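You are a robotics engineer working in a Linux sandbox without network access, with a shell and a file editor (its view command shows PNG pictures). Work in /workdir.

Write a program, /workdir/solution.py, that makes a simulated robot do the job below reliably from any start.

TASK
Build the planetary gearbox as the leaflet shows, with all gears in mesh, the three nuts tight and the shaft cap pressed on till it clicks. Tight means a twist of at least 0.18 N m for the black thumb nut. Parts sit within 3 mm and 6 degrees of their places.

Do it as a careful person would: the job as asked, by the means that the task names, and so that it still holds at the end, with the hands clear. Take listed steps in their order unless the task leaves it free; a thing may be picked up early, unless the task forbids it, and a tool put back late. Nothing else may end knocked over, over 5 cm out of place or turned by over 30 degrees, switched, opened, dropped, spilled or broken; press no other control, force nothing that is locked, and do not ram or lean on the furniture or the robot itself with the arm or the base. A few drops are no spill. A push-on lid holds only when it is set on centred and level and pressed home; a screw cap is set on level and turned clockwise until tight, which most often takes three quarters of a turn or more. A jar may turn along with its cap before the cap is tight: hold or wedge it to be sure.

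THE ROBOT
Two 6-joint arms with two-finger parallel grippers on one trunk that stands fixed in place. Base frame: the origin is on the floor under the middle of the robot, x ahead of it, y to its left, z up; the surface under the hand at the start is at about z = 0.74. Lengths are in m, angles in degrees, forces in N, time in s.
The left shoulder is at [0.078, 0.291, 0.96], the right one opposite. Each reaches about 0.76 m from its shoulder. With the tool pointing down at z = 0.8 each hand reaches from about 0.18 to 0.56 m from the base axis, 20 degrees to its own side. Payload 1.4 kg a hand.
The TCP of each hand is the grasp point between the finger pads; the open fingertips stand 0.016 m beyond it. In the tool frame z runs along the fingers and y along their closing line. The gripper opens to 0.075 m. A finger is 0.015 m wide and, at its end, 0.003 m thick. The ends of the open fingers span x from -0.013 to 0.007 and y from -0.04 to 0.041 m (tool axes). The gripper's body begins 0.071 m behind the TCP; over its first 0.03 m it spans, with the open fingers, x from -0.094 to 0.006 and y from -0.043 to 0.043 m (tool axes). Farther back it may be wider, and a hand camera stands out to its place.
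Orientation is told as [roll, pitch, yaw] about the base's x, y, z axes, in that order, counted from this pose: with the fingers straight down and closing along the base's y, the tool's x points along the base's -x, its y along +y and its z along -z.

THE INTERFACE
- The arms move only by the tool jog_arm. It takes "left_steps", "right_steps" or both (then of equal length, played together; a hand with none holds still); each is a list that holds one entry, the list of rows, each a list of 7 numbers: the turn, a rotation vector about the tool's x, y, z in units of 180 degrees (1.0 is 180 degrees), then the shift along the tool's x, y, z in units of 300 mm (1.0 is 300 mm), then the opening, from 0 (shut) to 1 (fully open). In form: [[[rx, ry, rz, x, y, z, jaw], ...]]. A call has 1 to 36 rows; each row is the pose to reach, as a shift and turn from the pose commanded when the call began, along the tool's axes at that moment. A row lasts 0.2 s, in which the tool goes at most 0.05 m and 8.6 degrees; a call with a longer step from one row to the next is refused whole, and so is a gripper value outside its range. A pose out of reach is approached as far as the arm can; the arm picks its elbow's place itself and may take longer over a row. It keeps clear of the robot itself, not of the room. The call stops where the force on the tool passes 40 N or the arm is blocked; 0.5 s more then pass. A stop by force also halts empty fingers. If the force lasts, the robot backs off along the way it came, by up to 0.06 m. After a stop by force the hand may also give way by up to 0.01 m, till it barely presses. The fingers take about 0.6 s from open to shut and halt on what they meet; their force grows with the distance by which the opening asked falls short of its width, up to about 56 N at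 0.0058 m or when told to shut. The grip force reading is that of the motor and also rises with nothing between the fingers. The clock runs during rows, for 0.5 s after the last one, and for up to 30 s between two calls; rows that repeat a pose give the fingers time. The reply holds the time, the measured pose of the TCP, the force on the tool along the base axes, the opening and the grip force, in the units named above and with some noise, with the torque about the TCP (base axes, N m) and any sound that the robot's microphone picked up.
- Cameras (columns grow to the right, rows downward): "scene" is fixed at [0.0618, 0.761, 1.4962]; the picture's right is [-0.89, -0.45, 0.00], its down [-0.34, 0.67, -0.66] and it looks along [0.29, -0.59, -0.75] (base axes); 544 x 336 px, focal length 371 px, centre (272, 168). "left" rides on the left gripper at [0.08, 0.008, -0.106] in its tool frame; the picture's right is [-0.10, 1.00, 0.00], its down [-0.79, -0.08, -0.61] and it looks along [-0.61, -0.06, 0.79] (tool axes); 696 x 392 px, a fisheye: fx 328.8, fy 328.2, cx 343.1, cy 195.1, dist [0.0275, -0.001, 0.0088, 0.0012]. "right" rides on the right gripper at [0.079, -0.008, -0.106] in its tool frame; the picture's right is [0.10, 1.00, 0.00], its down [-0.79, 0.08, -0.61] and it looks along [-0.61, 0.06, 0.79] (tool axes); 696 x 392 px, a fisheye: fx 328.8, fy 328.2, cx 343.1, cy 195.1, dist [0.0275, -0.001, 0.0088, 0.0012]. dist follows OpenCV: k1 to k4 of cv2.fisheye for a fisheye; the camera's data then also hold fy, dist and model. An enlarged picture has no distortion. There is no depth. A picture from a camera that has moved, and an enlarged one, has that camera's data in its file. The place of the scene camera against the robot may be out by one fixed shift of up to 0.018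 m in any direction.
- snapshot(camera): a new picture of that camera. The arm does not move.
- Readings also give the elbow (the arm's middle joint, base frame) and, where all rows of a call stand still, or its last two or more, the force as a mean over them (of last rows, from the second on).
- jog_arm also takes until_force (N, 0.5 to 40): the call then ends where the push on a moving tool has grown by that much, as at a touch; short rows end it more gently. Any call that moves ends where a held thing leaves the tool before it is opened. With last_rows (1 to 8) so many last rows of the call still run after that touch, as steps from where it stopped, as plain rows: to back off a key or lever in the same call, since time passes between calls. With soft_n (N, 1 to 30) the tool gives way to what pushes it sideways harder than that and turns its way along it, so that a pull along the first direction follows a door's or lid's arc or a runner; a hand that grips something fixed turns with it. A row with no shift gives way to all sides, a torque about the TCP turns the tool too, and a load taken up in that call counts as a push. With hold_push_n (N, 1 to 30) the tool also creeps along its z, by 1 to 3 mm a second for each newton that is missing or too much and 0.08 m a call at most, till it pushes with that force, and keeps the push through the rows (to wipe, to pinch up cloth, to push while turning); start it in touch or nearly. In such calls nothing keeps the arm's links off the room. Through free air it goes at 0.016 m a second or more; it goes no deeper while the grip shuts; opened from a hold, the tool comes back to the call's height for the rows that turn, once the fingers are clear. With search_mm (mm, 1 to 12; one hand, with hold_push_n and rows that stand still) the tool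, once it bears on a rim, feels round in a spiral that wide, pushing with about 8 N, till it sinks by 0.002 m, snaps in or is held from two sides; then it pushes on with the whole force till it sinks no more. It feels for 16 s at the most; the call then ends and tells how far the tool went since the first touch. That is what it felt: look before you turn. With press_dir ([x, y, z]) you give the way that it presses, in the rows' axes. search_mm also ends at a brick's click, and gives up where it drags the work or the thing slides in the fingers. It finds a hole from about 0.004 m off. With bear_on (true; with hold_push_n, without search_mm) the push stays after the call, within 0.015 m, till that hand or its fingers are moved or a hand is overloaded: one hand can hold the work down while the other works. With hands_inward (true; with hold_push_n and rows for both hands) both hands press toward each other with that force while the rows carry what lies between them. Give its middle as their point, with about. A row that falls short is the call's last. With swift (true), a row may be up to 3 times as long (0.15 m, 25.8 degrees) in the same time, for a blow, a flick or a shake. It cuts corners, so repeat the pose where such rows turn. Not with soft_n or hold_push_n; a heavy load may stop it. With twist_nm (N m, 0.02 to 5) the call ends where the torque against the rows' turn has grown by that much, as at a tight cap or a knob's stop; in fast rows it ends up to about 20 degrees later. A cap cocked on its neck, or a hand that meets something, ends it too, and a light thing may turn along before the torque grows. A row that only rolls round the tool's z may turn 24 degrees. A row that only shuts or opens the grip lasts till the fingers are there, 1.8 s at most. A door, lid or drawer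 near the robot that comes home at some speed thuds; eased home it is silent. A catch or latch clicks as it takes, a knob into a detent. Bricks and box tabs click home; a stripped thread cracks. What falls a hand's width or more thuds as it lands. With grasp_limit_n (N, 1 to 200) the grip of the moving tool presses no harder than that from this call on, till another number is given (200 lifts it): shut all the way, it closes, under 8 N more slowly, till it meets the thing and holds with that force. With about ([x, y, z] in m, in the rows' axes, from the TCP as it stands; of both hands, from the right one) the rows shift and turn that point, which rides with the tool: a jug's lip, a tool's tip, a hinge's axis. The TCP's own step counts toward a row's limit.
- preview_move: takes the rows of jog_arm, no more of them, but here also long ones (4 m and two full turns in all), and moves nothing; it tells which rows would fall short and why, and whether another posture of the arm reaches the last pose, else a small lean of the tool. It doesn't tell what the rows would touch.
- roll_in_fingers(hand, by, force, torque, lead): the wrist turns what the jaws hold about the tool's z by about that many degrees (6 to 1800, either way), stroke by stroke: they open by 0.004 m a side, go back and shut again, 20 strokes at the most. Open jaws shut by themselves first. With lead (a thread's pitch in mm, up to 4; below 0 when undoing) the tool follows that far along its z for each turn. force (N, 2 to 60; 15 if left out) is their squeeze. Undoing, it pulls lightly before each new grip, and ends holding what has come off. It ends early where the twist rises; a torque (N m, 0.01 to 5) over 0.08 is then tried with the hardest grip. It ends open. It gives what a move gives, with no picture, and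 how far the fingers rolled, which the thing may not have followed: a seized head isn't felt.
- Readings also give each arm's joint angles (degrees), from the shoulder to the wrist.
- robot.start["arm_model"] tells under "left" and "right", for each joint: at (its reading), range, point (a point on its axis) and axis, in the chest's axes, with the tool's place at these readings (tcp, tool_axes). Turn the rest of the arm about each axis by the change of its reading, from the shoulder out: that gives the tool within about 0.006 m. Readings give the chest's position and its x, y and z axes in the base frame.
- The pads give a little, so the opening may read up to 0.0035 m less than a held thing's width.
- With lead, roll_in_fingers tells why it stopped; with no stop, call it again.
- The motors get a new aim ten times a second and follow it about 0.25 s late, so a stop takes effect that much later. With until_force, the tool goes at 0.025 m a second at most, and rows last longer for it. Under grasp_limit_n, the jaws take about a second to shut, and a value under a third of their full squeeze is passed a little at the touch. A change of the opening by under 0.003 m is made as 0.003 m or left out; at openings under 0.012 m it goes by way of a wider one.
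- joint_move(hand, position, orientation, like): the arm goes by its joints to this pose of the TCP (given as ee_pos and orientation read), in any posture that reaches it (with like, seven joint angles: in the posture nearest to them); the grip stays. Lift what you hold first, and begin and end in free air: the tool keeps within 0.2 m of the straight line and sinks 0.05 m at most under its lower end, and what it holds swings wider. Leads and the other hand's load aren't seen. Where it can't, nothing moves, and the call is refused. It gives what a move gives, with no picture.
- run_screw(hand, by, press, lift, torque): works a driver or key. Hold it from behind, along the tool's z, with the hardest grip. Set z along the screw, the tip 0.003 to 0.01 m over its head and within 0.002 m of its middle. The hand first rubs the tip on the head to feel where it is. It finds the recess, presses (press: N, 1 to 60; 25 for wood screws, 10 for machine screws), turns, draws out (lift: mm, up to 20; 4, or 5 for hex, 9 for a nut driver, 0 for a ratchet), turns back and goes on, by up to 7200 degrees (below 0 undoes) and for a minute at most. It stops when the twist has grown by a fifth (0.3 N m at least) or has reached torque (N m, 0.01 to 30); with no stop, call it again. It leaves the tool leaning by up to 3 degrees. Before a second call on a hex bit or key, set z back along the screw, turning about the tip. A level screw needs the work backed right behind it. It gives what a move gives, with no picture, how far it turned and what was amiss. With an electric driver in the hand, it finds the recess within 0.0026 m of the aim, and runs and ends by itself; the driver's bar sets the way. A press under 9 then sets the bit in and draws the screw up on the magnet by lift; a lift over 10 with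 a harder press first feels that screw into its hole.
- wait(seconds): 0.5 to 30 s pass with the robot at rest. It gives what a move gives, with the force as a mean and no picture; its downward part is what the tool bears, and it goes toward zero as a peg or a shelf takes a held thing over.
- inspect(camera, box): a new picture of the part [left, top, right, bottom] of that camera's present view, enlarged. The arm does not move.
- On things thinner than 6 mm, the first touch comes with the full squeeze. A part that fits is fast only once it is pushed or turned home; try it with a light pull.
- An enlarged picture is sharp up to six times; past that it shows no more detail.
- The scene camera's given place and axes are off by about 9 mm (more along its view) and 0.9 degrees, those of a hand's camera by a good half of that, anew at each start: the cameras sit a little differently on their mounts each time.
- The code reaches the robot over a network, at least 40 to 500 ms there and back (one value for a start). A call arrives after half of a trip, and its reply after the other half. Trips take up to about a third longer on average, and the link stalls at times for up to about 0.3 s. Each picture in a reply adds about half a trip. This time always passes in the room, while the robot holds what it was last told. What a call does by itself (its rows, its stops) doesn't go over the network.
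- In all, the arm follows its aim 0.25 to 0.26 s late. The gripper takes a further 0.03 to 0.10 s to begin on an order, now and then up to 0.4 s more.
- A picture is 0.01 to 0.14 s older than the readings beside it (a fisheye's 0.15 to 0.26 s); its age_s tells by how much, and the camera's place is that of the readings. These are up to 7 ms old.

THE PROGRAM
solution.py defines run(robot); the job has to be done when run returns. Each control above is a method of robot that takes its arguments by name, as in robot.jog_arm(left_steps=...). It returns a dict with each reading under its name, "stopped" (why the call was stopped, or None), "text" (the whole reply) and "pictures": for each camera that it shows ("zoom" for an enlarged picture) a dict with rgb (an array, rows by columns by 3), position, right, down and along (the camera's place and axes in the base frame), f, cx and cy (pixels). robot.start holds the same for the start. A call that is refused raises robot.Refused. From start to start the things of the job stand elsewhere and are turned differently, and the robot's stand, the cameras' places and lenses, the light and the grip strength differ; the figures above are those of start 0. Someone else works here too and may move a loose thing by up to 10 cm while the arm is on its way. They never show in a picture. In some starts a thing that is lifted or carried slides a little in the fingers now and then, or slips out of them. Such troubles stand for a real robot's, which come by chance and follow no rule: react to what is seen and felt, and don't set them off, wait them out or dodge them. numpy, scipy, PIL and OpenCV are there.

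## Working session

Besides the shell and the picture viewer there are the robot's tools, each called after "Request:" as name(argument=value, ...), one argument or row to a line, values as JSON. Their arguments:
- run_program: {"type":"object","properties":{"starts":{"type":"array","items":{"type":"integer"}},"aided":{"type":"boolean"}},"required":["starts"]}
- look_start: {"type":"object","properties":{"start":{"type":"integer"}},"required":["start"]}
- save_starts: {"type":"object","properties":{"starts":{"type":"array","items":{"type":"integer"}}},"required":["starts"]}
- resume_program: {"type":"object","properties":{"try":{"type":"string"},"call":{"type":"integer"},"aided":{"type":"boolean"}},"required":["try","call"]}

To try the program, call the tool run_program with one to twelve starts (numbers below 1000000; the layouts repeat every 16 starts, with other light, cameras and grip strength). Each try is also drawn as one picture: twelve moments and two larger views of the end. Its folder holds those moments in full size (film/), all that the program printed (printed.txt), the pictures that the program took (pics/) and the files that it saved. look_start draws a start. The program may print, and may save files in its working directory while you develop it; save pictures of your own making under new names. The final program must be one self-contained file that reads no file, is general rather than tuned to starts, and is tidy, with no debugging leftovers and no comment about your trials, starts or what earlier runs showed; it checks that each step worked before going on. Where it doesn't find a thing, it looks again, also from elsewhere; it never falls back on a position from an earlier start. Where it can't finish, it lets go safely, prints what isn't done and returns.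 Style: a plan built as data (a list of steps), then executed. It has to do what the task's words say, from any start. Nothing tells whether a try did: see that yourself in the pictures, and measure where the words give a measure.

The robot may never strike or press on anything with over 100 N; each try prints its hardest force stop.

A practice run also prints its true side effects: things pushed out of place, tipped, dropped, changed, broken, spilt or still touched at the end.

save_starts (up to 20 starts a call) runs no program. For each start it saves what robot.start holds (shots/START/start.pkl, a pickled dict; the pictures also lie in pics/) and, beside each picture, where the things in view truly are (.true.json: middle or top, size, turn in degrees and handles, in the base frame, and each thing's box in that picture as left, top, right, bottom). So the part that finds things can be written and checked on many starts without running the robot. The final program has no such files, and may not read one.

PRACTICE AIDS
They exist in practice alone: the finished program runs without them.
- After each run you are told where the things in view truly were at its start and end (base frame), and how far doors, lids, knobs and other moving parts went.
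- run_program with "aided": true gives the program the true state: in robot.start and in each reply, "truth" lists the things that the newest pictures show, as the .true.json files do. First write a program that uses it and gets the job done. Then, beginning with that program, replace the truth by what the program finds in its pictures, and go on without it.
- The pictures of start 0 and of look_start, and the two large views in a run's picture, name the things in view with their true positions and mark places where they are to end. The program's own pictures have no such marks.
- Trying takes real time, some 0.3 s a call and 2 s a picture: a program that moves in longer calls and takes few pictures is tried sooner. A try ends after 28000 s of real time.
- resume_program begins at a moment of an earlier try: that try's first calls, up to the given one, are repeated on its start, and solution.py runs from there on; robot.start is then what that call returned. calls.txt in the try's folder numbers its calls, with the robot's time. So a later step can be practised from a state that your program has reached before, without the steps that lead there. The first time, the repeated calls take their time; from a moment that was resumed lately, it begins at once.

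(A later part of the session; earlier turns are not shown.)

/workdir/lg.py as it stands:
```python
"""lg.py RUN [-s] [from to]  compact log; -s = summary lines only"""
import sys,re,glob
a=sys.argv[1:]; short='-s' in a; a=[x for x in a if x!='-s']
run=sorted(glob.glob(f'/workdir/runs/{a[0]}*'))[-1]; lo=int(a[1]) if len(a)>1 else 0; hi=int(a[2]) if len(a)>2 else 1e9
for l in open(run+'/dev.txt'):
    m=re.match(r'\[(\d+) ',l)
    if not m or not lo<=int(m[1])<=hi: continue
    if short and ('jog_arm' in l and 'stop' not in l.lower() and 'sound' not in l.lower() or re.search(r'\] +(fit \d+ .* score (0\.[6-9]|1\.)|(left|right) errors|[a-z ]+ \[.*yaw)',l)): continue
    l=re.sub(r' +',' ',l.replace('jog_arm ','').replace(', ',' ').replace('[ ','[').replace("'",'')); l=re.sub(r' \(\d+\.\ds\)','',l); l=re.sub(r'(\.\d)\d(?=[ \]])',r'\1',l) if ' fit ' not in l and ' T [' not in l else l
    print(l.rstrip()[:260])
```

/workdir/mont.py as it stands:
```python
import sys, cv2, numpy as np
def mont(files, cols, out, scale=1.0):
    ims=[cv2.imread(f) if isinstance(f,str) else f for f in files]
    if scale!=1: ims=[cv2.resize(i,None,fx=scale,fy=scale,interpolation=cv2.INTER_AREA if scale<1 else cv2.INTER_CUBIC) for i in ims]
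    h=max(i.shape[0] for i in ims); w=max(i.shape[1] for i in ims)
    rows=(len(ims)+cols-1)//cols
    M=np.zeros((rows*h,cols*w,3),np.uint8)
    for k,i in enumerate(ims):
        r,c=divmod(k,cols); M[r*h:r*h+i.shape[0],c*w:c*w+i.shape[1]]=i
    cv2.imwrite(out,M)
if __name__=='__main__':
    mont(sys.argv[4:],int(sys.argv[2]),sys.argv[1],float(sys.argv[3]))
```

Request:
run_program(
  starts=[16,17,18,19,20,21,22,23],
)

```text
start 16: the program ran to its end; ended at 1791 s after 809 calls; force stops 0; side effects: none; picture: runs/042_start16/film.png
truly, at the start (base frame, m): gearbox base middle [0.459, 0.153, 0.795], turned -80.0 degrees; red planet carrier middle [0.341, 0.321, 0.758], turned -81.0 degrees; yellow planet carrier middle [0.511, 0.327, 0.767], turned -106.0 degrees; ring gear middle [0.36, 0.48, 0.758], turned -119.0 degrees; planet gear middle [0.337, -0.01, 0.753], turned -90.0 degrees; planet gear middle [0.337, -0.078, 0.753], turned -73.0 degrees; planet gear middle [0.337, -0.146, 0.753], turned -56.0 degrees; ring gear middle [0.509, 0.492, 0.758], turned -91.0 degrees; planet gear middle [0.405, -0.014, 0.753], turned -81.0 degrees; planet gear middle [0.405, -0.082, 0.753], turned -64.0 degrees; planet gear middle [0.405, -0.15, 0.753], turned -47.0 degrees; sun gear middle [0.34, -0.22, 0.767], turned -90.0 degrees; gearbox bridge middle [0.512, -0.185, 0.748], turned -82.0 degrees; crank handle middle [0.551, -0.074, 0.76], turned -148.0 degrees; white spacer middle [0.404, 0.389, 0.749], turned -91.0 degrees; white spacer middle [0.425, 0.341, 0.749], turned -91.0 degrees
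truly, at the end (base frame, m): gearbox base middle [0.375, 0.154, 0.795], turned -85.0 degrees; red planet carrier middle [0.367, 0.155, 0.768], turned -98.0 degrees; yellow planet carrier middle [0.368, 0.156, 0.787], turned -107.0 degrees; ring gear middle [0.383, 0.155, 0.778], turned -85.0 degrees; planet gear middle [0.393, 0.178, 0.773], turned 31.0 degrees; planet gear middle [0.386, 0.126, 0.773], turned -60.0 degrees; planet gear middle [0.381, 0.125, 0.801], turned -42.0 degrees; ring gear middle [0.371, 0.147, 0.806], turned 155.0 degrees; planet gear middle [0.345, 0.158, 0.773], turned -179.0 degrees; planet gear middle [0.346, 0.163, 0.801], turned 19.0 degrees; planet gear middle [0.396, 0.175, 0.801], turned 79.0 degrees; sun gear middle [0.375, 0.154, 0.815], turned -113.0 degrees; gearbox bridge middle [0.39, 0.156, 0.824], turned -85.0 degrees; crank handle middle [0.368, 0.139, 0.844], turned -113.0 degrees; white spacer middle [0.34, 0.205, 0.759], turned 115.0 degrees; white spacer middle [0.437, 0.159, 0.759], turned -36.0 degrees
216 DROP ring 67
219 the lower ring gear : the ring has slipped from the fingers
328 DROP yellow carrier 122
331 the yellow carrier : the yellow carrier has slipped from the fingers
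738 DROP crank 79
741 the crank : the crank has slipped from the fingers
771 the cap on the shaft : the grip on the cap missed
steps done 26 of 26 cpu 310

start 17: the program ran to its end; ended at 1844 s after 785 calls; force stops 0; side effects: none; picture: runs/042_start17/film.png
truly, at the start (base frame, m): gearbox base middle [0.427, 0.047, 0.795], turned -104.0 degrees; red planet carrier middle [0.292, 0.272, 0.758], turned -84.0 degrees; yellow planet carrier middle [0.462, 0.268, 0.767], turned -109.0 degrees; ring gear middle [0.32, 0.43, 0.758], turned -122.0 degrees; planet gear middle [0.287, -0.11, 0.753], turned -90.0 degrees; planet gear middle [0.287, -0.178, 0.753], turned -73.0 degrees; planet gear middle [0.287, -0.246, 0.753], turned -56.0 degrees; ring gear middle [0.47, 0.433, 0.758], turned -94.0 degrees; planet gear middle [0.355, -0.114, 0.753], turned -81.0 degrees; planet gear middle [0.355, -0.182, 0.753], turned -64.0 degrees; planet gear middle [0.355, -0.25, 0.753], turned -47.0 degrees; sun gear middle [0.29, -0.32, 0.767], turned -90.0 degrees; gearbox bridge middle [0.462, -0.285, 0.748], turned -82.0 degrees; crank handle middle [0.515, -0.128, 0.76], turned 121.0 degrees; white spacer middle [0.359, 0.337, 0.749], turned -94.0 degrees; white spacer middle [0.377, 0.287, 0.749], turned -94.0 degrees
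truly, at the end (base frame, m): gearbox base middle [0.322, 0.051, 0.795], turned -104.0 degrees; red planet carrier middle [0.316, 0.055, 0.768], turned -115.0 degrees; yellow planet carrier middle [0.316, 0.055, 0.787], turned -118.0 degrees; ring gear middle [0.317, 0.045, 0.778], turned 136.0 degrees; planet gear middle [0.296, 0.065, 0.801], turned 165.0 degrees; planet gear middle [0.323, 0.022, 0.801], turned 104.0 degrees; ring gear middle [0.317, 0.045, 0.806], turned 136.0 degrees; planet gear middle [0.348, 0.067, 0.801], turned -14.0 degrees; sun gear middle [0.322, 0.051, 0.815], turned 50.0 degrees; gearbox bridge middle [0.318, 0.066, 0.824], turned 16.0 degrees; crank handle middle [0.306, 0.054, 0.844], turned 170.0 degrees; white spacer middle [0.305, 0.11, 0.759], turned -84.0 degrees; white spacer middle [0.383, 0.037, 0.759], turned -52.0 degrees; black thumb nut middle [0.383, 0.037, 0.835], turned -129.0 degrees; black thumb nut middle [0.28, 0.006, 0.835], turned -110.0 degrees; black thumb nut middle [0.305, 0.111, 0.835], turned -125.0 degrees
157 DROP red carrier 120
160 the red carrier on the shaft : the red carrier has slipped from the fingers
188 DROP ring 99
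191 the lower ring gear : the ring has slipped from the fingers
716 DROP crank 125
719 the crank : the crank has slipped from the fingers
steps done 26 of 26 cpu 240

start 18: the program ran to its end; ended at 1879 s after 819 calls; force stops 0; side effects: none; picture: runs/042_start18/film.png
truly, at the start (base frame, m): gearbox base middle [0.342, 0.106, 0.795], turned 15.0 degrees; red planet carrier middle [0.258, 0.319, 0.758], turned -80.0 degrees; yellow planet carrier middle [0.428, 0.326, 0.767], turned -105.0 degrees; ring gear middle [0.276, 0.479, 0.758], turned -118.0 degrees; planet gear middle [0.237, -0.06, 0.753], turned -90.0 degrees; planet gear middle [0.237, -0.128, 0.753], turned -73.0 degrees; planet gear middle [0.237, -0.196, 0.753], turned -56.0 degrees; ring gear middle [0.426, 0.491, 0.758], turned -90.0 degrees; planet gear middle [0.305, -0.064, 0.753], turned -81.0 degrees; planet gear middle [0.305, -0.132, 0.753], turned -64.0 degrees; planet gear middle [0.305, -0.2, 0.753], turned -47.0 degrees; sun gear middle [0.24, -0.27, 0.767], turned -90.0 degrees; gearbox bridge middle [0.412, -0.235, 0.748], turned -82.0 degrees; crank handle middle [0.44, -0.076, 0.76], turned -70.0 degrees; white spacer middle [0.321, 0.388, 0.749], turned -90.0 degrees; white spacer middle [0.342, 0.34, 0.749], turned -90.0 degrees
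truly, at the end (base frame, m): gearbox base middle [0.361, 0.093, 0.795], turned -28.0 degrees; red planet carrier middle [0.356, 0.087, 0.768], turned -42.0 degrees; yellow planet carrier middle [0.364, 0.1, 0.787], turned 156.0 degrees; ring gear middle [0.365, 0.1, 0.806], turned -28.0 degrees; planet gear middle [0.373, 0.12, 0.801], turned -126.0 degrees; planet gear middle [0.391, 0.087, 0.773], turned 1.0 degrees; planet gear middle [0.332, 0.09, 0.801], turned -156.0 degrees; ring gear middle [0.366, 0.086, 0.778], turned -148.0 degrees; planet gear middle [0.352, 0.121, 0.773], turned -121.0 degrees; planet gear middle [0.379, 0.069, 0.801], turned -34.0 degrees; planet gear middle [0.342, 0.071, 0.773], turned 60.0 degrees; sun gear middle [0.361, 0.093, 0.815], turned 167.0 degrees; gearbox bridge middle [0.37, 0.08, 0.824], turned -148.0 degrees; crank handle middle [0.35, 0.08, 0.844], turned -133.0 degrees; white spacer middle [0.394, 0.04, 0.759], turned -64.0 degrees; white spacer middle [0.39, 0.148, 0.759], turned -9.0 degrees
210 a lower planet : the planet doesn't lie as it did
312 DROP yellow carrier 67
315 the yellow carrier : the yellow carrier has slipped from the fingers
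461 DROP bridge 87
464 the bridge : the bridge has slipped from the fingers
770 DROP crank 60
773 the crank : the crank has slipped from the fingers
steps done 26 of 26 cpu 334

start 19: the program ran to its end; ended at 1910 s after 846 calls; force stops 1, the hardest at 40 N; side effects: none; picture: runs/042_start19/film.png
truly, at the start (base frame, m): gearbox base middle [0.381, 0.171, 0.795], turned -8.0 degrees; red planet carrier middle [0.299, 0.358, 0.758], turned -81.0 degrees; yellow planet carrier middle [0.469, 0.364, 0.767], turned -106.0 degrees; ring gear middle [0.318, 0.517, 0.758], turned -119.0 degrees; planet gear middle [0.287, -0.01, 0.753], turned -90.0 degrees; planet gear middle [0.287, -0.078, 0.753], turned -73.0 degrees; planet gear middle [0.287, -0.146, 0.753], turned -56.0 degrees; ring gear middle [0.467, 0.53, 0.758], turned -91.0 degrees; planet gear middle [0.355, -0.014, 0.753], turned -81.0 degrees; planet gear middle [0.355, -0.082, 0.753], turned -64.0 degrees; planet gear middle [0.355, -0.15, 0.753], turned -47.0 degrees; sun gear middle [0.29, -0.22, 0.767], turned -90.0 degrees; gearbox bridge middle [0.462, -0.185, 0.748], turned -82.0 degrees; crank handle middle [0.489, -0.03, 0.76], turned -68.0 degrees; white spacer middle [0.362, 0.427, 0.749], turned -91.0 degrees; white spacer middle [0.384, 0.378, 0.749], turned -91.0 degrees
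truly, at the end (base frame, m): gearbox base middle [0.341, 0.174, 0.795], turned -27.0 degrees; yellow planet carrier middle [0.336, 0.179, 0.787], turned -129.0 degrees; ring gear middle [0.346, 0.168, 0.778], turned -147.0 degrees; planet gear middle [0.318, 0.193, 0.801], turned -32.0 degrees; ring gear middle [0.346, 0.168, 0.806], turned -147.0 degrees; planet gear middle [0.369, 0.185, 0.801], turned -2.0 degrees; planet gear middle [0.336, 0.145, 0.801], turned -93.0 degrees; sun gear middle [0.342, 0.174, 0.815], turned 163.0 degrees; gearbox bridge middle [0.348, 0.188, 0.824], turned -27.0 degrees; crank handle middle [0.357, 0.17, 0.844], turned -16.0 degrees; white spacer middle [0.37, 0.229, 0.759], turned -167.0 degrees; white spacer middle [0.28, 0.171, 0.759], turned -30.0 degrees; black thumb nut middle [0.375, 0.122, 0.835], turned 166.0 degrees; black thumb nut middle [0.37, 0.229, 0.835], turned -140.0 degrees; black thumb nut middle [0.28, 0.171, 0.835], turned -169.0 degrees; shaft cap middle [0.341, 0.174, 0.847], turned -86.0 degrees
149 DROP red carrier 95
152 the red carrier on the shaft : the red carrier has slipped from the fingers
180 the lower ring gear : the ring has slipped from the fingers
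252 a lower planet : the planet doesn't sit in its seat
413 the sun gear : the sun isn't seen in the hand
425 the sun gear : the sun isn't seen where it was
791 DROP crank 75
794 the crank : the crank has slipped from the fingers
steps done 26 of 26 cpu 335

start 20: the program ran to its end; ended at 1764 s after 781 calls; force stops 0; side effects: none; picture: runs/042_start20/film.png
truly, at the start (base frame, m): gearbox base middle [0.511, 0.107, 0.795], turned -160.0 degrees; red planet carrier middle [0.33, 0.287, 0.758], turned -81.0 degrees; yellow planet carrier middle [0.5, 0.292, 0.767], turned -106.0 degrees; ring gear middle [0.35, 0.446, 0.758], turned -119.0 degrees; planet gear middle [0.33, -0.057, 0.753], turned -94.0 degrees; planet gear middle [0.325, -0.125, 0.753], turned -77.0 degrees; planet gear middle [0.321, -0.192, 0.753], turned -60.0 degrees; ring gear middle [0.499, 0.457, 0.758], turned -91.0 degrees; planet gear middle [0.397, -0.065, 0.753], turned -85.0 degrees; planet gear middle [0.393, -0.133, 0.753], turned -68.0 degrees; planet gear middle [0.389, -0.201, 0.753], turned -51.0 degrees; sun gear middle [0.319, -0.267, 0.767], turned -94.0 degrees; gearbox bridge middle [0.494, -0.242, 0.748], turned -86.0 degrees; crank handle middle [0.543, -0.09, 0.76], turned -98.0 degrees; white spacer middle [0.394, 0.355, 0.749], turned -91.0 degrees; white spacer middle [0.415, 0.306, 0.749], turned -91.0 degrees
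truly, at the end (base frame, m): gearbox base middle [0.344, 0.113, 0.795], turned -160.0 degrees; red planet carrier middle [0.351, 0.113, 0.768], turned 81.0 degrees; yellow planet carrier middle [0.336, 0.115, 0.787], turned -98.0 degrees; ring gear middle [0.346, 0.106, 0.778], turned -160.0 degrees; planet gear middle [0.373, 0.109, 0.773], turned -40.0 degrees; planet gear middle [0.315, 0.118, 0.801], turned -12.0 degrees; planet gear middle [0.355, 0.086, 0.801], turned -43.0 degrees; ring gear middle [0.346, 0.106, 0.806], turned -160.0 degrees; planet gear middle [0.333, 0.142, 0.773], turned -100.0 degrees; planet gear middle [0.325, 0.09, 0.773], turned -101.0 degrees; planet gear middle [0.362, 0.137, 0.801], turned -102.0 degrees; sun gear middle [0.344, 0.114, 0.815], turned 176.0 degrees; gearbox bridge middle [0.349, 0.099, 0.824], turned -160.0 degrees; crank handle middle [0.351, 0.099, 0.844], turned -63.0 degrees; white spacer middle [0.384, 0.161, 0.759], turned 4.0 degrees; white spacer middle [0.365, 0.056, 0.759], turned -86.0 degrees
175 DROP red carrier 115
178 the red carrier on the shaft : the red carrier has slipped from the fingers
412 DROP bridge 58
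415 the bridge : the bridge has slipped from the fingers
714 DROP crank 94
717 the crank : the crank has slipped from the fingers
steps done 26 of 26 cpu 252

start 21: the program ran to its end; ended at 2070 s after 788 calls; force stops 0; side effects: none; picture: runs/042_start21/film.png
truly, at the start (base frame, m): gearbox base middle [0.58, 0.16, 0.795], turned -19.0 degrees; red planet carrier middle [0.38, 0.371, 0.758], turned -87.0 degrees; yellow planet carrier middle [0.55, 0.359, 0.767], turned -112.0 degrees; ring gear middle [0.417, 0.528, 0.758], turned -125.0 degrees; planet gear middle [0.384, -0.012, 0.753], turned -92.0 degrees; planet gear middle [0.382, -0.08, 0.753], turned -75.0 degrees; planet gear middle [0.38, -0.148, 0.753], turned -58.0 degrees; ring gear middle [0.566, 0.524, 0.758], turned -97.0 degrees; planet gear middle [0.452, -0.018, 0.753], turned -83.0 degrees; planet gear middle [0.45, -0.086, 0.753], turned -66.0 degrees; planet gear middle [0.448, -0.154, 0.753], turned -49.0 degrees; sun gear middle [0.38, -0.222, 0.767], turned -92.0 degrees; gearbox bridge middle [0.554, -0.192, 0.748], turned -84.0 degrees; crank handle middle [0.591, -0.041, 0.76], turned 6.0 degrees; white spacer middle [0.451, 0.433, 0.749], turned -97.0 degrees; white spacer middle [0.467, 0.382, 0.749], turned -97.0 degrees
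truly, at the end (base frame, m): gearbox base middle [0.41, 0.162, 0.795], turned -26.0 degrees; red planet carrier middle [0.405, 0.168, 0.768], turned -145.0 degrees; yellow planet carrier middle [0.413, 0.169, 0.787], turned 156.0 degrees; ring gear middle [0.401, 0.161, 0.778], turned 94.0 degrees; planet gear middle [0.44, 0.164, 0.773], turned 3.0 degrees; planet gear middle [0.427, 0.138, 0.801], turned -61.0 degrees; planet gear middle [0.38, 0.159, 0.801], turned 31.0 degrees; ring gear middle [0.414, 0.155, 0.806], turned -146.0 degrees; planet gear middle [0.397, 0.135, 0.773], turned 32.0 degrees; planet gear middle [0.392, 0.187, 0.773], turned -57.0 degrees; planet gear middle [0.422, 0.19, 0.801], turned 90.0 degrees; sun gear middle [0.41, 0.162, 0.815], turned -108.0 degrees; gearbox bridge middle [0.418, 0.149, 0.824], turned -146.0 degrees; crank handle middle [0.426, 0.165, 0.844], turned 12.0 degrees; white spacer middle [0.348, 0.157, 0.759], turned -167.0 degrees; white spacer middle [0.445, 0.111, 0.759], turned -52.0 degrees
370 DROP sun 119
373 the sun gear : the sun has slipped from the fingers
416 DROP bridge 85
419 the bridge : the bridge has slipped from the fingers
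712 DROP crank 98
715 the crank : the crank has slipped from the fingers
steps done 26 of 26 cpu 337

start 22: the program ran to its end; ended at 2375 s after 871 calls; force stops 0; side effects: none; picture: runs/042_start22/film.png
truly, at the start (base frame, m): gearbox base middle [0.482, 0.09, 0.795], turned 8.0 degrees; red planet carrier middle [0.405, 0.331, 0.758], turned -88.0 degrees; yellow planet carrier middle [0.574, 0.316, 0.767], turned -113.0 degrees; ring gear middle [0.444, 0.487, 0.758], turned -126.0 degrees; planet gear middle [0.387, -0.06, 0.753], turned -90.0 degrees; planet gear middle [0.387, -0.128, 0.753], turned -73.0 degrees; planet gear middle [0.387, -0.196, 0.753], turned -56.0 degrees; ring gear middle [0.594, 0.48, 0.758], turned -98.0 degrees; planet gear middle [0.455, -0.064, 0.753], turned -81.0 degrees; planet gear middle [0.455, -0.132, 0.753], turned -64.0 degrees; planet gear middle [0.455, -0.2, 0.753], turned -47.0 degrees; sun gear middle [0.39, -0.27, 0.767], turned -90.0 degrees; gearbox bridge middle [0.562, -0.235, 0.748], turned -82.0 degrees; crank handle middle [0.605, -0.093, 0.76], turned 51.0 degrees; white spacer middle [0.476, 0.391, 0.749], turned -98.0 degrees; white spacer middle [0.491, 0.341, 0.749], turned -98.0 degrees
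truly, at the end (base frame, m): gearbox base middle [0.442, 0.122, 0.795], turned 0.0 degrees; red planet carrier middle [0.444, 0.115, 0.768], turned 15.0 degrees; yellow planet carrier middle [0.442, 0.13, 0.787], turned 178.0 degrees; ring gear middle [0.435, 0.118, 0.778], turned 120.0 degrees; planet gear middle [0.449, 0.094, 0.773], turned -119.0 degrees; planet gear middle [0.463, 0.144, 0.773], turned -150.0 degrees; planet gear middle [0.415, 0.109, 0.801], turned -114.0 degrees; ring gear middle [0.435, 0.118, 0.806], turned 120.0 degrees; planet gear middle [0.413, 0.13, 0.773], turned -58.0 degrees; planet gear middle [0.443, 0.152, 0.801], turned -55.0 degrees; planet gear middle [0.467, 0.107, 0.801], turned -25.0 degrees; sun gear middle [0.442, 0.123, 0.815], turned -160.0 degrees; gearbox bridge middle [0.442, 0.138, 0.824], turned 0.0 degrees; crank handle middle [0.445, 0.139, 0.844], turned 81.0 degrees; white spacer middle [0.495, 0.092, 0.759], turned 176.0 degrees; white spacer middle [0.388, 0.091, 0.759], turned -162.0 degrees
181 DROP red carrier 89
184 the red carrier on the shaft : the red carrier has slipped from the fingers
298 DROP yellow carrier 43
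301 the yellow carrier : the yellow carrier has slipped from the fingers
590 a nut on a post : the nut isn't seen where it was
786 DROP crank 96
789 the crank : the crank has slipped from the fingers
steps done 26 of 26 cpu 537

start 23: the program ran to its end; ended at 1950 s after 758 calls; force stops 0; side effects: none; picture: runs/042_start23/film.png
truly, at the start (base frame, m): gearbox base middle [0.487, 0.207, 0.795], turned -95.0 degrees; red planet carrier middle [0.33, 0.434, 0.758], turned -90.0 degrees; yellow planet carrier middle [0.499, 0.414, 0.767], turned -115.0 degrees; ring gear middle [0.374, 0.589, 0.758], turned -128.0 degrees; planet gear middle [0.33, 0.037, 0.753], turned -90.0 degrees; planet gear middle [0.33, -0.031, 0.753], turned -73.0 degrees; planet gear middle [0.329, -0.099, 0.753], turned -56.0 degrees; ring gear middle [0.523, 0.577, 0.758], turned -100.0 degrees; planet gear middle [0.398, 0.033, 0.753], turned -81.0 degrees; planet gear middle [0.398, -0.035, 0.753], turned -64.0 degrees; planet gear middle [0.397, -0.103, 0.753], turned -47.0 degrees; sun gear middle [0.332, -0.173, 0.767], turned -90.0 degrees; gearbox bridge middle [0.505, -0.139, 0.748], turned -82.0 degrees; crank handle middle [0.558, -0.01, 0.76], turned 49.0 degrees; white spacer middle [0.403, 0.492, 0.749], turned -100.0 degrees; white spacer middle [0.417, 0.441, 0.749], turned -100.0 degrees
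truly, at the end (base frame, m): gearbox base middle [0.36, 0.211, 0.795], turned -80.0 degrees; red planet carrier middle [0.367, 0.207, 0.768], turned 54.0 degrees; yellow planet carrier middle [0.353, 0.214, 0.787], turned -114.0 degrees; ring gear middle [0.358, 0.204, 0.778], turned 160.0 degrees; planet gear middle [0.364, 0.241, 0.773], turned -109.0 degrees; planet gear middle [0.385, 0.194, 0.773], turned -17.0 degrees; planet gear middle [0.384, 0.229, 0.801], turned 46.0 degrees; ring gear middle [0.358, 0.204, 0.806], turned 160.0 degrees; planet gear middle [0.333, 0.199, 0.773], turned -168.0 degrees; planet gear middle [0.333, 0.223, 0.801], turned 15.0 degrees; planet gear middle [0.364, 0.182, 0.801], turned -72.0 degrees; sun gear middle [0.36, 0.211, 0.815], turned -93.0 degrees; gearbox bridge middle [0.376, 0.214, 0.824], turned -80.0 degrees; crank handle middle [0.375, 0.218, 0.844], turned 27.0 degrees; white spacer middle [0.321, 0.259, 0.759], turned 119.0 degrees; white spacer middle [0.339, 0.153, 0.759], turned -84.0 degrees
143 DROP red carrier 75
146 the red carrier on the shaft : the red carrier has slipped from the fingers
360 DROP sun 94
363 the sun gear : the sun has slipped from the fingers
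394 the bridge : the bridge has slipped from the fingers
408 the bridge : the bridge has slipped from the fingers
685 DROP crank 86
688 the crank : the crank has slipped from the fingers
steps done 26 of 26 cpu 318
```

```bash
cd /workdir && grep -n "passed its limit" runs/042_start19/dev.txt | cut -c1-330; python lg.py 042_start19 236 268 | grep -v "lag\|crept" | cut -c1-210
```

```text
1119:[410 877s]    jog_arm right 7  [313.7 184.8 895.7] [4.4, -20.6, 55.1] F [-3.2, -5.6, -7.0] T [0.0, -0.08, -0.03] gap 16.4 56.3 stops so far: 1, the hardest at 40 N | stopped in row 4 (right hand): the force on the tool passed its limit at 40 N (the readings are from after the stop); the commanded pose is now the measured on
[236 495s] fit 162 l base score 0.86 n 982 d [0.75 0.27 0.05 0.04 0.02 0.07] at [331.42 173.77 739.59] yaw -54.4
[236 495s] fit 163 l red carrier score 0.68 n 423 d [0.09 -0.08 0.17 -0.02 0.04 0.31] at [331.13 174.15 753.63] yaw 138.8
[236 495s] fit 164 l planet score 0.74 n 377 d [0.1 -1.07 0.14 -0.83 -0.09 -1.93] at [360.85 182.74 864.68] yaw 97.5
[236 495s] miss [-0.9 -2.2 68.4 -0.5 -0.1 -1.7 ]
[237 498s] left 11 [365. 177.9 827.5] [-2.4 -10.7 23.9] F [-0.1 0.0 1.7] T [-0.02 0.02 -0.03] gap 14.4 55.7
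[238 498s] fit 165 l base score 0.79 n 975 d [-0.06 0.23 -0.12 -0.01 0.03 0.15] at [331.17 174.22 739.39] yaw -54.3
[238 498s] fit 166 l red carrier score 0.66 n 431 d [0.1 -0.1 0.01 0.02 0.06 0.08] at [331.24 174.29 753.48] yaw 138.9
[238 498s] fit 167 l red carrier score 0.66 n 431 d [0.1 -0.1 0.02 0.02 0.05 0.09] at [331.24 174.29 753.48] yaw 138.9
[238 498s] fit 168 l planet score 0.79 n 238 d [-0.01 0.06 0.13 -0.05 0.01 -0.17] at [358.28 183.14 798.01] yaw 99.1
[238 498s] miss [-0.3 0.0 1.5 -0.1 -0.0 -0.0]
[239 502s] left 5 [364.2 178. 817.1] [-2.4 -10.7 23.9] F [0.3 0.5 1.3] T [0.02 0.01 0.05] gap 14.4 56.0
[240 502s] fit 169 l base score 0.79 n 946 d [-0.11 0.23 -0.01 0.01 0.01 0.06] at [331.28 174.32 739.46] yaw -54.2
[240 502s] fit 170 l red carrier score 0.65 n 425 d [0.05 -0.05 0.04 0.02 0.07 -0. ] at [331.34 174.4 753.5 ] yaw 139.0
[240 502s] fit 171 l red carrier score 0.65 n 425 d [0.05 -0.05 0.04 0.02 0.07 -0. ] at [331.34 174.4 753.5 ] yaw 139.0
[240 502s] fit 172 l planet score 0.75 n 218 d [0.02 -0.03 0.05 -0.03 0.01 -0.03] at [357.82 183.56 787.8 ] yaw 99.1
[240 502s] miss [-0.2 2.0 1.3 -0.2 -0.0 -0.1 ]
[241 505s] left 6 [366.1 178.8 816. ] [-2.3 -10.7 24.0] F [-1.9 0.7 0.5] T [0.01 0.03 0.06] gap 14.4 55.6
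[242 505s] fit 173 l base score 0.79 n 937 d [0.06 -0.09 0.03 -0.02 -0. -0. ] at [331.22 174.14 739.49] yaw -54.3
[242 505s] fit 174 l red carrier score 0.65 n 429 d [0.05 0.02 0.1 0.02 0.07 0.01] at [331.32 174.36 753.54] yaw 139.0
[242 505s] fit 175 l red carrier score 0.65 n 429 d [0.05 0.02 0.1 0.02 0.07 0.01] at [331.32 174.36 753.54] yaw 139.0
[242 505s] fit 176 l planet score 0.80 n 206 d [0.01 -0.04 0. -0.03 -0.02 0.03] at [359.45 184.01 786.49] yaw 99.3
[242 505s] miss [-0.0 0.3 0.1 -0.1 -0.1 0.0]
[243 509s] left 9 {until_force: 28} [366.6 178.6 802.9] [-2.4 -10.7 24.0] F [-0.5 -1.0 0.1] T [0.02 0.02 -0.01] gap 14.4 56.4
[243 509s] lower 10.0 [0.2 -0.5 -0.0 -0.2 -0.0 0.0]
[244 509s] fit 177 l base score 0.75 n 902 d [-0.05 0.09 0.12 0.02 0.01 0.03] at [331.32 174.3 739.56] yaw -54.3
[244 509s] fit 178 l red carrier score 0.75 n 407 d [-0.26 -0.01 0.06 -0.01 -0.02 0.29] at [331.61 174.26 753.5 ] yaw 139.3
[244 509s] fit 179 l planet score 0.74 n 206 d [0.01 0.02 0.08 -0.1 -0.06 -0.05] at [360.13 184.14 773.26] yaw 99.2
[244 509s] entered [-0.1 -0.2 -0.1 -0.2 -0.1 0.5]
[245 511s] left 3 {until_force: 28} [366.6 178.6 800.3] [-2.2 -10.3 23.6] F [-2.5 0.9 0.4] T [0.03 -0.02 0.01] gap 14.4 55.7
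[245 511s] lower 6.280216697735315 [0.1 -0.1 1.2 0.1 -0.1 0.2]
[246 512s] left 1 [366.7 178.5 799.9] [-2.2 -10.4 23.6] F [-1.1 -0.4 1.2] T [0.0 0.0 0.0] gap 24.6 0.0
[247 514s] left 10 [366.8 179.4 892. ] [-2.1 -10.3 23.5] F [-0.6 -0.6 -0.5] T [0.0 -0.02 0.03] gap 24.6 0.0
[248 514s] fit 180 l base score 0.80 n 948 d [0.32 -0.41 0.24 0.03 0. -0.11] at [331.24 173.72 739.68] yaw -54.4
[248 514s] fit 181 l red carrier score 0.75 n 370 d [-0.16 0.19 0.49 -0.02 -0.02 -0.11] at [331.47 173.88 753.92] yaw 139.1
[248 514s] fit 182 l planet score 0.61 n 452 d [0.26 -0.95 1.93 0.23 -0.25 0.04] at [360.77 184.25 765.34] yaw 98.6
[248 514s] fit 183 l planet score 0.75 n 456 d [0.3 -0.81 4.63 -4.06 -1.66 0.28] at [360.63 184.27 768.05] yaw 98.8
[248 514s] sits planet [0.2 -0.4 5.4 -4.0 -1.6 -0. ]
[249 518s] left 8 [384.1 185.1 923. ] [-3.3 8.8 35.9] F [-3.9 0.4 -0.1] T [0.04 -0.04 -0.01] gap 24.6 0.1
[250 518s] fit 184 l base score 0.79 n 1132 d [-0.49 -0.77 0.44 -0.12 0.02 -0.02] at [330.42 173.9 739.88] yaw -54.3
[250 518s] fit 185 l red carrier score 0.68 n 475 d [-0.05 -0.03 0.37 -0.03 -0.06 -0.01] at [331.36 174.05 753.77] yaw 139.1
[250 518s] fit 186 l planet score 0.62 n 644 d [0.47 -0.57 0.36 -0.14 0.16 0.37] at [360.2 184.4 763.74] yaw 98.9
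[250 518s] fit 187 l planet score 0.83 n 606 d [0.37 -0.7 3.48 -4.74 -1.61 0.32] at [360.34 184.32 766.87] yaw 98.8
[250 518s] sits planet [0.2 -0.5 4.2 -4.6 -1.5 0. ]
[251 524s] left 22 [362.7 160.2 919.1] [0.4 6.8 -83.5] F [3.9 -1.1 0.7] T [-0.04 0.03 0.01] gap 24.6 0.1
[252 524s] fit 188 l base score 0.76 n 1330 d [0.92 -0.55 0.72 -0.05 -0.13 -0.12] at [331.22 172.91 740.15] yaw -54.5
[252 524s] fit 189 l red carrier score 0.62 n 466 d [-0.07 0.04 0.41 -0. -0.06 -0.21] at [331.29 173.63 753.81] yaw 138.8
[252 524s] fit 190 l red carrier score 0.62 n 466 d [-0.07 0.04 0.42 0. -0.06 -0.21] at [331.29 173.63 753.82] yaw 138.8
[252 524s] fit 191 l planet score 0.56 n 623 d [-0.84 0.38 0.98 -0.24 -0.13 0.4 ] at [359.43 182.42 764.37] yaw 98.7
[252 524s] fit 192 l planet score 0.76 n 631 d [0. -0.43 4.23 -4.65 -1.63 0.49] at [360.11 183.37 767.62] yaw 98.8
[252 524s] sits planet [0.0 -0.4 4.4 -4.6 -1.5 -0. ]
[252 524s] TROUBLE Trouble("the planet doesnt sit in its seat")
[252 524s] STEP 8 a lower planet 1
[253 529s] left 12 [354.1 153. 894.7] [-1.9 7.2 -28.1] F [1.2 -0.7 1.5] T [0.07 0.01 -0.04] gap 24.6 0.0
[254 529s] fit 193 l base score 0.85 n 1425 d [-0.94 0.5 0.09 -0.04 0.01 0.13] at [330.92 174.63 739.55] yaw -54.3
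[255 532s] left 5 [352. 154.5 899.6] [-1.9 7.3 -27.7] F [3.2 -2.3 0.6] T [0.03 0.0 0.02] gap 24.6 0.0
[256 532s] fit 194 l red carrier score 0.69 n 460 d [-0.38 -0.26 0.17 -0.09 0.02 0.13] at [331.72 173.89 753.57] yaw 139.0
[256 532s] WAY (left 0 25) cost 4.5 (DETOUR left 0 array([303.4 524.3 742.9]) np.float64(3.2936511478370143))
[257 552s] left 11 [367.3 175.2 827.9] [-0.8 -6.7 6.3] F [0.6 0.0 1.3] T [0.0 -0.05 0.01] gap 24.6 0.1
[258 552s] fit 195 l planet score 0.81 n 386 d [-0.61 -0.09 0.7 -0.36 -0.24 -0.19] at [360.24 183.12 768.61] yaw 98.6
[259 555s] left 8 {until_force: 30} [367.2 177.3 800.9] [-0.8 -6.6 6.5] F [-1.1 -0.4 1.2] T [0.01 0.03 0.04] gap 24.6 0.0
[260 556s] left 1 [367. 177.6 800.7] [-0.8 -6.6 6.1] F [-0.8 0.2 -0.2] T [-0.03 0.02 0.03] gap 14.8 56.6
[261 559s] left 10 [367. 179.7 895.5] [-0.8 -6.5 6.0] F [0.1 -1.1 -1.7] T [-0.01 -0.03 0.01] gap 14.8 55.9
[262 563s] left 16 [312. 531.7 898.5] [3.2 -0.9 -47.5] F [-2.0 -0.9 -0.7] T [0.03 -0.04 0.0] gap 14.8 55.4
[263 565s] left 7 [313.7 530.8 792.3] [2.7 -0.8 -47.7] F [0.8 1.2 1.8] T [-0.06 0.04 -0.01] gap 14.8 55.7
[264 567s] left 8 {until_force: 20} [312.7 532.1 776.3] [2.7 -0.8 -47.6] F [1.9 1.1 5.6] T [-0.2 0.02 -0.03] gap 14.8 55.7
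[265 568s] left 1 [312.4 531.5 775.3] [2.6 -0.7 -47.6] F [0.8 -0.3 2.5] T [-0.07 0.0 0.0] gap 23.8 0.1
[266 571s] left 12 [313.3 530.2 891. ] [2.7 -0.8 -47.7] F [-0.3 -0.8 -0.7] T [0.01 0.0 -0.02] gap 23.8 0.1
[266 571s] WAY (left 10 31) cost 0.9 None
[267 579s] left 11 [310.4 534.8 806.8] [3.4 -11.0 -33.4] F [-1.3 0.4 1.6] T [-0.01 -0.02 -0.02] gap 30.8 0.2
[268 579s] fit 196 l planet score 0.83 n 549 d [0.37 -0.58 -0.19 -0.08 0.04 3.11] at [304.17 524.17 742.73] yaw 48.1
```

```bash
cd /workdir && python lg.py 042_start19 404 436 | grep -v "lag\|crept" | cut -c1-190; echo; python lg.py 042_start16 765 782 | grep -v "lag\|crept" | cut -c1-190
```

```text
[404 864s] right 10 {until_force: 30} [285.2 -217.3 790.4] [-4.7 -21.4 102.7] F [0.2 -0.3 2.0] T [-0.03 -0.01 0.0] gap 32.4 0.0
[405 865s] right 1 [284.9 -216.4 790.7] [-4.7 -21.4 102.7] F [-0.2 -0.6 0.1] T [0.0 0.0 0.03] gap 16.4 56.2
[406 868s] right 13 [285.1 -217.9 910.4] [-4.7 -21.4 102.7] F [0.8 -0.3 -0.9] T [-0.02 -0.03 -0.01] gap 16.4 56.5
[407 873s] right 22 [321.1 198.3 926. ] [5.0 -27.6 54.7] F [-4.8 -9.4 -2.2] T [0.07 0.01 0.01] gap 16.4 55.7
[409 873s] fit 326 r base score 0.76 n 767 d [-1.81 3.51 1.92 0.12 0.04 0.03] at [332.98 177.09 741.18] yaw -54.4
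[409 873s] fit 327 r sun score 0.72 n 521 d [-0.26 -0.75 -0.22 0.81 0.66 0.26] at [329.03 172.19 865.35] yaw -44.6
[409 873s] miss [-0.4 -3.5 10.8 0.7 0.3 0.2]
[410 877s] right 7 [313.7 184.8 895.7] [4.4 -20.6 55.1] F [-3.2 -5.6 -7.0] T [0.0 -0.08 -0.03] gap 16.4 56.3 stops so far: 1 the hardest at 40 N | stopped in row 4 (right hand): the force on
[413 877s] fit 328 r base score 0.18 n 1132 d [0.75 0.79 0.16 0.04 -0.01 -0.02] at [332.86 174.67 739.46] yaw -54.4
[413 877s] fit 329 r base score 0.78 n 1165 d [-1.59 7.87 3.62 -0.05 -0.13 0.01] at [337.26 180.69 742.93] yaw -54.4
[413 877s] fit 330 r sun score 0.27 n 521 d [0.25 0.01 -0.03 -0.1 0.34 -0.14] at [324.04 162.25 845.87] yaw -44.8
[413 877s] fit 331 r sun score 0.34 n 540 d [0.21 -0.18 -0.35 -0.58 1.23 -1.68] at [323.86 162.12 845.56] yaw -46.4
[413 877s] TROUBLE Trouble("the sun isnt seen in the hand")
[413 877s] STEP 15 the sun gear 1
[414 883s] right 5 [320.6 193.3 938. ] [4.7 -26.7 54.8] F [-3.5 -6.3 -1.4] T [0.03 0.0 0.02] gap 16.4 56.2 stops so far: 1 the hardest at 40 N
[415 886s] right 13 [346.6 1. 917.6] [-5.2 -24.5 111.7] F [2.3 1.5 0.3] T [0.05 -0.02 0.03] gap 16.4 56.6 stops so far: 1 the hardest at 40 N
[416 888s] right 7 [342.1 0.3 809.3] [-4.4 -24.3 111.8] F [0.6 0.6 -0.3] T [0.0 -0.01 -0.04] gap 16.4 55.7 stops so far: 1 the hardest at 40 N
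[417 891s] right 8 {until_force: 20} [342.3 1.2 794.3] [-4.4 -24.3 111.8] F [-0.2 0.9 5.5] T [-0.13 0.12 -0.01] gap 16.4 56.2 stops so far: 1 the hardest at 40 N
[418 892s] right 1 [342. 1.1 794.1] [-4.3 -24.3 111.8] F [0.1 0.0 3.3] T [-0.01 0.01 -0.01] gap 26.5 0.2 stops so far: 1 the hardest at 40 N
[419 894s] right 12 [342.5 -2.2 899. ] [-4.3 -24.3 111.8] F [1.0 1.4 -0.2] T [0.03 -0.01 -0.03] gap 26.5 0.0 stops so far: 1 the hardest at 40 N
[420 896s] right 3 [342.2 -2. 899.8] [-4.3 -24.3 111.8] F [1.2 0.5 -2.5] T [0.01 -0.04 0.01] gap 26.5 0.1 stops so far: 1 the hardest at 40 N
[421 901s] right 24 [286.7 -455.8 969.4] [-0.9 -6.6 -34.0] F [-1.1 2.0 -1.3] T [0.0 -0.03 -0.05] gap 26.5 0.1 stops so far: 1 the hardest at 40 N
[422 904s] left 12 [362.8 162.3 893.8] [-2.2 7.0 -25.9] F [-2.0 1.4 -0.6] T [-0.03 -0.04 0.01] gap 24.6 0.1 stops so far: 1 the hardest at 40 N
[423 904s] fit 332 l base score 0.21 n 1189 d [1.56 -1.22 0.07 -0.04 -0.08 -0.28] at [337. 178.78 741.26] yaw -54.6
[423 904s] fit 333 l base score 0.79 n 1240 d [1.73 -9.31 -1.76 -0.09 0.18 -0.12] at [330.52 173.92 739.44] yaw -54.5
[423 904s] WAY (left 10 33) cost 0.0 None
[424 913s] left 16 [349.4 -25.2 835.2] [0.9 -13.7 -84.5] F [0.0 -0.2 1.7] T [0.04 0.01 0.05] gap 32.4 0.1 stops so far: 1 the hardest at 40 N
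[425 913s] fit 334 l sun score 0.28 n 646 d [-7.2 -6.66 0.2 0.03 0.33 -1.04] at [336.85 -22.8 743.22] yaw 7.6
[425 913s] fit 335 l sun score 0.28 n 646 d [-7.2 -6.87 -0.06 0.05 0.4 -0.86] at [336.88 -23.01 742.96] yaw 7.8
[425 913s] TROUBLE Trouble("the sun isnt seen where it was")
[425 913s] STEP 15 the sun gear 2
[426 916s] left 8 [350.1 -23.9 892.9] [0.8 -13.6 -84.4] F [-0.4 -0.2 -3.6] T [-0.04 -0.06 0.03] gap 32.4 0.0 stops so far: 1 the hardest at 40 N
[427 919s] left 13 [355.8 151.5 895.4] [-2.0 6.9 -28.2] F [0.7 -0.2 1.3] T [0.01 0.0 -0.05] gap 32.4 0.0 stops so far: 1 the hardest at 40 N
[428 919s] fit 336 l base score 0.79 n 1267 d [0.09 -0.59 -0.14 -0.06 0.09 -0.1 ] at [330.42 173.41 739.62] yaw -54.6
[429 923s] left 12 [278.5 447.7 964.8] [0.0 -2.9 27.3] F [-1.3 -1.0 -0.9] T [-0.02 -0.07 0.01] gap 32.4 0.0 stops so far: 1 the hardest at 40 N
[430 927s] right 15 [270.6 -1.5 968.1] [7.5 -13.8 8.1] F [-2.2 -2.5 -0.8] T [0.0 -0.02 0.0] gap 26.5 0.0 stops so far: 1 the hardest at 40 N
[432 927s] fit 337 r sun score 0.22 n 655 d [-7.05 14.89 -3.23 0.09 -0.14 12.3 ] at [326.82 -20.45 739.27] yaw 20.9
[432 927s] fit 338 r sun score 0.29 n 660 d [-1.12 -1.3 4.22 0.33 -0.8 7.87] at [326.24 -22.06 748.09] yaw 28.8
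[433 930s] right 6 [311.6 -36.9 965.6] [6.5 -14.7 6.1] F [-0.4 -0.1 0.6] T [0.01 0.01 -0.01] gap 26.5 0.0 stops so far: 1 the hardest at 40 N
[435 930s] fit 339 r sun score 0.33 n 630 d [31.48 -15.11 5.69 -0.04 -0.13 -14.02] at [594.25 2.78 748.19] yaw 6.9
[435 930s] fit 340 r sun score 0.33 n 626 d [2.2 0.29 1.74 -0.08 0.4 1.26] at [596.4 3.33 745.61] yaw 8.2
[436 930s] fit 341 r sun score 0.24 n 670 d [-6.14 14.13 -4.7 0.03 -0.17 -32.52] at [329.31 -20.33 737.8 ] yaw -25.6
[436 930s] fit 342 r sun score 0.24 n 660 d [-0.03 -1.15 -3. 1.59 -0.78 -5.2 ] at [328.79 -21.35 740.87] yaw -30.8

[765 1680s] right 5 [366.1 110.8 891.2] [-0.6 -17.5 69.9] F [1.2 0.5 -1.3] T [0.04 0.01 -0.01] gap 22.3 0.0
[766 1680s] fit 486 r base score 0.76 n 1381 d [-0.08 0.46 0.94 0.04 -0.19 0.07] at [374.97 156.24 739.97] yaw 5.0
[766 1680s] fit 487 r sun score 0.67 n 190 d [0.04 -0.59 0.61 -0.22 -0.01 0.38] at [374.94 155.28 791.82] yaw -22.8
[766 1680s] fit 488 r sun score 0.68 n 192 d [0.04 -0.66 0.66 -0.23 0. 0.59] at [374.91 155.22 791.86] yaw -22.6
[766 1680s] fit 489 r crank score 0.82 n 340 d [0.35 0.18 0.45 -0.02 0.17 0.23] at [375.25 155.45 827.64] yaw -112.6
[766 1680s] sits crank [0.0 0.1 0.1 -0. 0.0 -0. ]
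[766 1680s] STEP 24 the cap on the shaft
[766 1680s] WAY (left 28 34) cost 3.1 None
[767 1688s] right 19 [271.5 -436.9 969.1] [-2.1 2.5 -28.4] F [-3.0 2.0 -1.3] T [-0.06 -0.01 -0.06] gap 22.3 0.0
[768 1694s] left 25 [574.5 34.4 801. ] [-0.7 -31.3 -9.8] F [0.7 -0.4 0.8] T [-0.01 0.01 0.0] gap 34.3 0.1
[769 1694s] fit 490 l cap score 0.89 n 332 d [2.15 2.37 -1.92 -0. 0.18 0.13] at [585.39 47.08 739.99] yaw -24.5
[770 1697s] left 8 {until_force: 30} [576.4 37.4 769.4] [-0.6 -31.4 -9.7] F [-0.9 0.5 1.9] T [0.01 0.0 0.01] gap 34.3 0.1
[771 1702s] left 1 [578. 38.6 770. ] [-0.1 -31.9 -9.6] F [-1.1 -1.1 1.4] T [0.18 0.11 0.06] gap 20.6 56.1
[771 1702s] TROUBLE Trouble(the grip on the cap missed)
[771 1702s] STEP 24 the cap on the shaft 1
[772 1703s] left 1 [577.4 37.5 769.1] [-0.3 -31.6 -9.8] F [-3.7 1.0 1.4] T [0.06 -0.03 0.02] gap 28.6 0.0
[773 1706s] left 13 [576.4 38.3 901.2] [-0.5 -31.6 -9.9] F [-6.4 4.3 -0.2] T [-0.05 -0.02 -0.02] gap 28.6 0.1
[774 1709s] left 11 [387.6 135.2 894. ] [0.4 7.7 -25.6] F [4.8 -1.5 0.8] T [0.04 0.01 0.01] gap 28.6 0.1
[775 1709s] fit 491 l base score 0.78 n 1135 d [0.06 -1.07 0.29 -0.28 -0.14 0.01] at [375.03 154.79 739.37] yaw 5.0
[775 1709s] WAY (left 44 34) cost 9.7 (DETOUR left 44 array([500.4 494.3 742.7]) np.float64(9.715149380011459))
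[776 1722s] left 25 [581.6 43.2 798.5] [4.5 -45.0 -88.4] F [0.7 0.1 0.5] T [0.03 0.0 -0.03] gap 33.6 0.0
[778 1722s] fit 492 l cap score 0.90 n 334 d [2.25 6.93 -0.9 0.13 0.07 -1.13] at [589.79 52.28 739.54] yaw -25.6
[779 1725s] left 8 {until_force: 30} [586.2 49.9 766.3] [4.3 -45.4 -89.6] F [3.1 -0.9 2.0] T [-0.05 0.09 0.0] gap 33.6 0.0
[780 1726s] left 1 [586.1 49.8 765.1] [4.3 -45.3 -89.5] F [-2.6 1.0 2.2] T [0.01 0.07 0.01] gap 17.5 55.8
[781 1730s] left 13 [586.4 49.8 888.3] [4.7 -45.4 -89.9] F [-8.0 2.2 -1.1] T [-0.02 -0.05 -0.05] gap 17.5 55.9
[782 1735s] left 24 [494. 504.1 884.5] [4.1 -43.6 -48.8] F [-1.0 -0.1 0.8] T [-0.01 0.06 0.0] gap 17.5 55.5
```

```bash
cd /workdir && sed -n 1108,1124p runs/042_start19/dev.txt | cut -c1-420; python mont.py v/m.png 3 0.7 runs/042_start19/fits/032[679]* runs/042_start19/fits/033[04]*  runs/042_start19/fits/0337*; python lg.py 042_start19 396 403 | grep "WAY\|STEP" | cut -c1-200
```

```text
[404 864s]      lag [-1.6   0.02  0.02] [-0.15  0.23  0.25]
[405 865s]    jog_arm right 1  [ 284.9 -216.4  790.7] [-4.7, -21.4, 102.7] F [-0.2, -0.6, 0.1] T [0.0, 0.0, 0.03] gap 16.4 56.2 
[406 868s]    jog_arm right 13  [ 285.1 -217.9  910.4] [-4.7, -21.4, 102.7] F [0.8, -0.3, -0.9] T [-0.02, -0.03, -0.01] gap 16.4 56.5 
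[406 868s]      lag [-1.   -0.07 -0.61] [0.05 0.01 0.  ]
[407 873s]    jog_arm right 22  [321.1 198.3 926. ] [5.0, -27.6, 54.7] F [-4.8, -9.4, -2.2] T [0.07, 0.01, 0.01] gap 16.4 55.7 
[407 873s]      lag [-1.32  0.68  1.67] [0.06 0.18 0.25]
[408 873s]      crept [-1.8  -0.43 -0.74 -0.03 -0.32 -0.02]
[409 873s]      crept [-0.02  0.01 -0.02 -0.   -0.01 -0.  ]
[409 873s] fit 326 r base score 0.76 n 767 d [-1.81  3.51  1.92  0.12  0.04  0.03] at [332.98 177.09 741.18] yaw -54.4 (0.9s)
[409 873s] fit 327 r sun score 0.72 n 521 d [-0.26 -0.75 -0.22  0.81  0.66  0.26] at [329.03 172.19 865.35] yaw -44.6 (0.1s)
[409 873s] miss [-0.48 -3.55 10.89  0.71  0.39  0.22]
[410 877s]    jog_arm right 7  [313.7 184.8 895.7] [4.4, -20.6, 55.1] F [-3.2, -5.6, -7.0] T [0.0, -0.08, -0.03] gap 16.4 56.3 stops so far: 1, the hardest at 40 N | stopped in row 4 (right hand): the force on the tool passed its limit at 40 N (the readings are from after the stop); the commanded pose is now the measured one
[410 877s]      lag [0. 0. 0.] [0. 0. 0.]
[411 877s]      crept [-12.91   1.24  -7.87  -0.26  -2.98  -0.12]
[412 877s]      crept [ 1.43 -0.5   1.03  0.03  0.27 -0.01]
[413 877s]      crept [0. 0. 0. 0. 0. 0.]
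[413 877s] fit 328 r base score 0.18 n 1132 d [ 0.75  0.79  0.16  0.04 -0.01 -0.02] at [332.86 174.67 739.46] yaw -54.4 (0.4s)
[401 850s] STEP 15 the sun gear
[401 850s] WAY (right 20 33) cost 1.8 None
```

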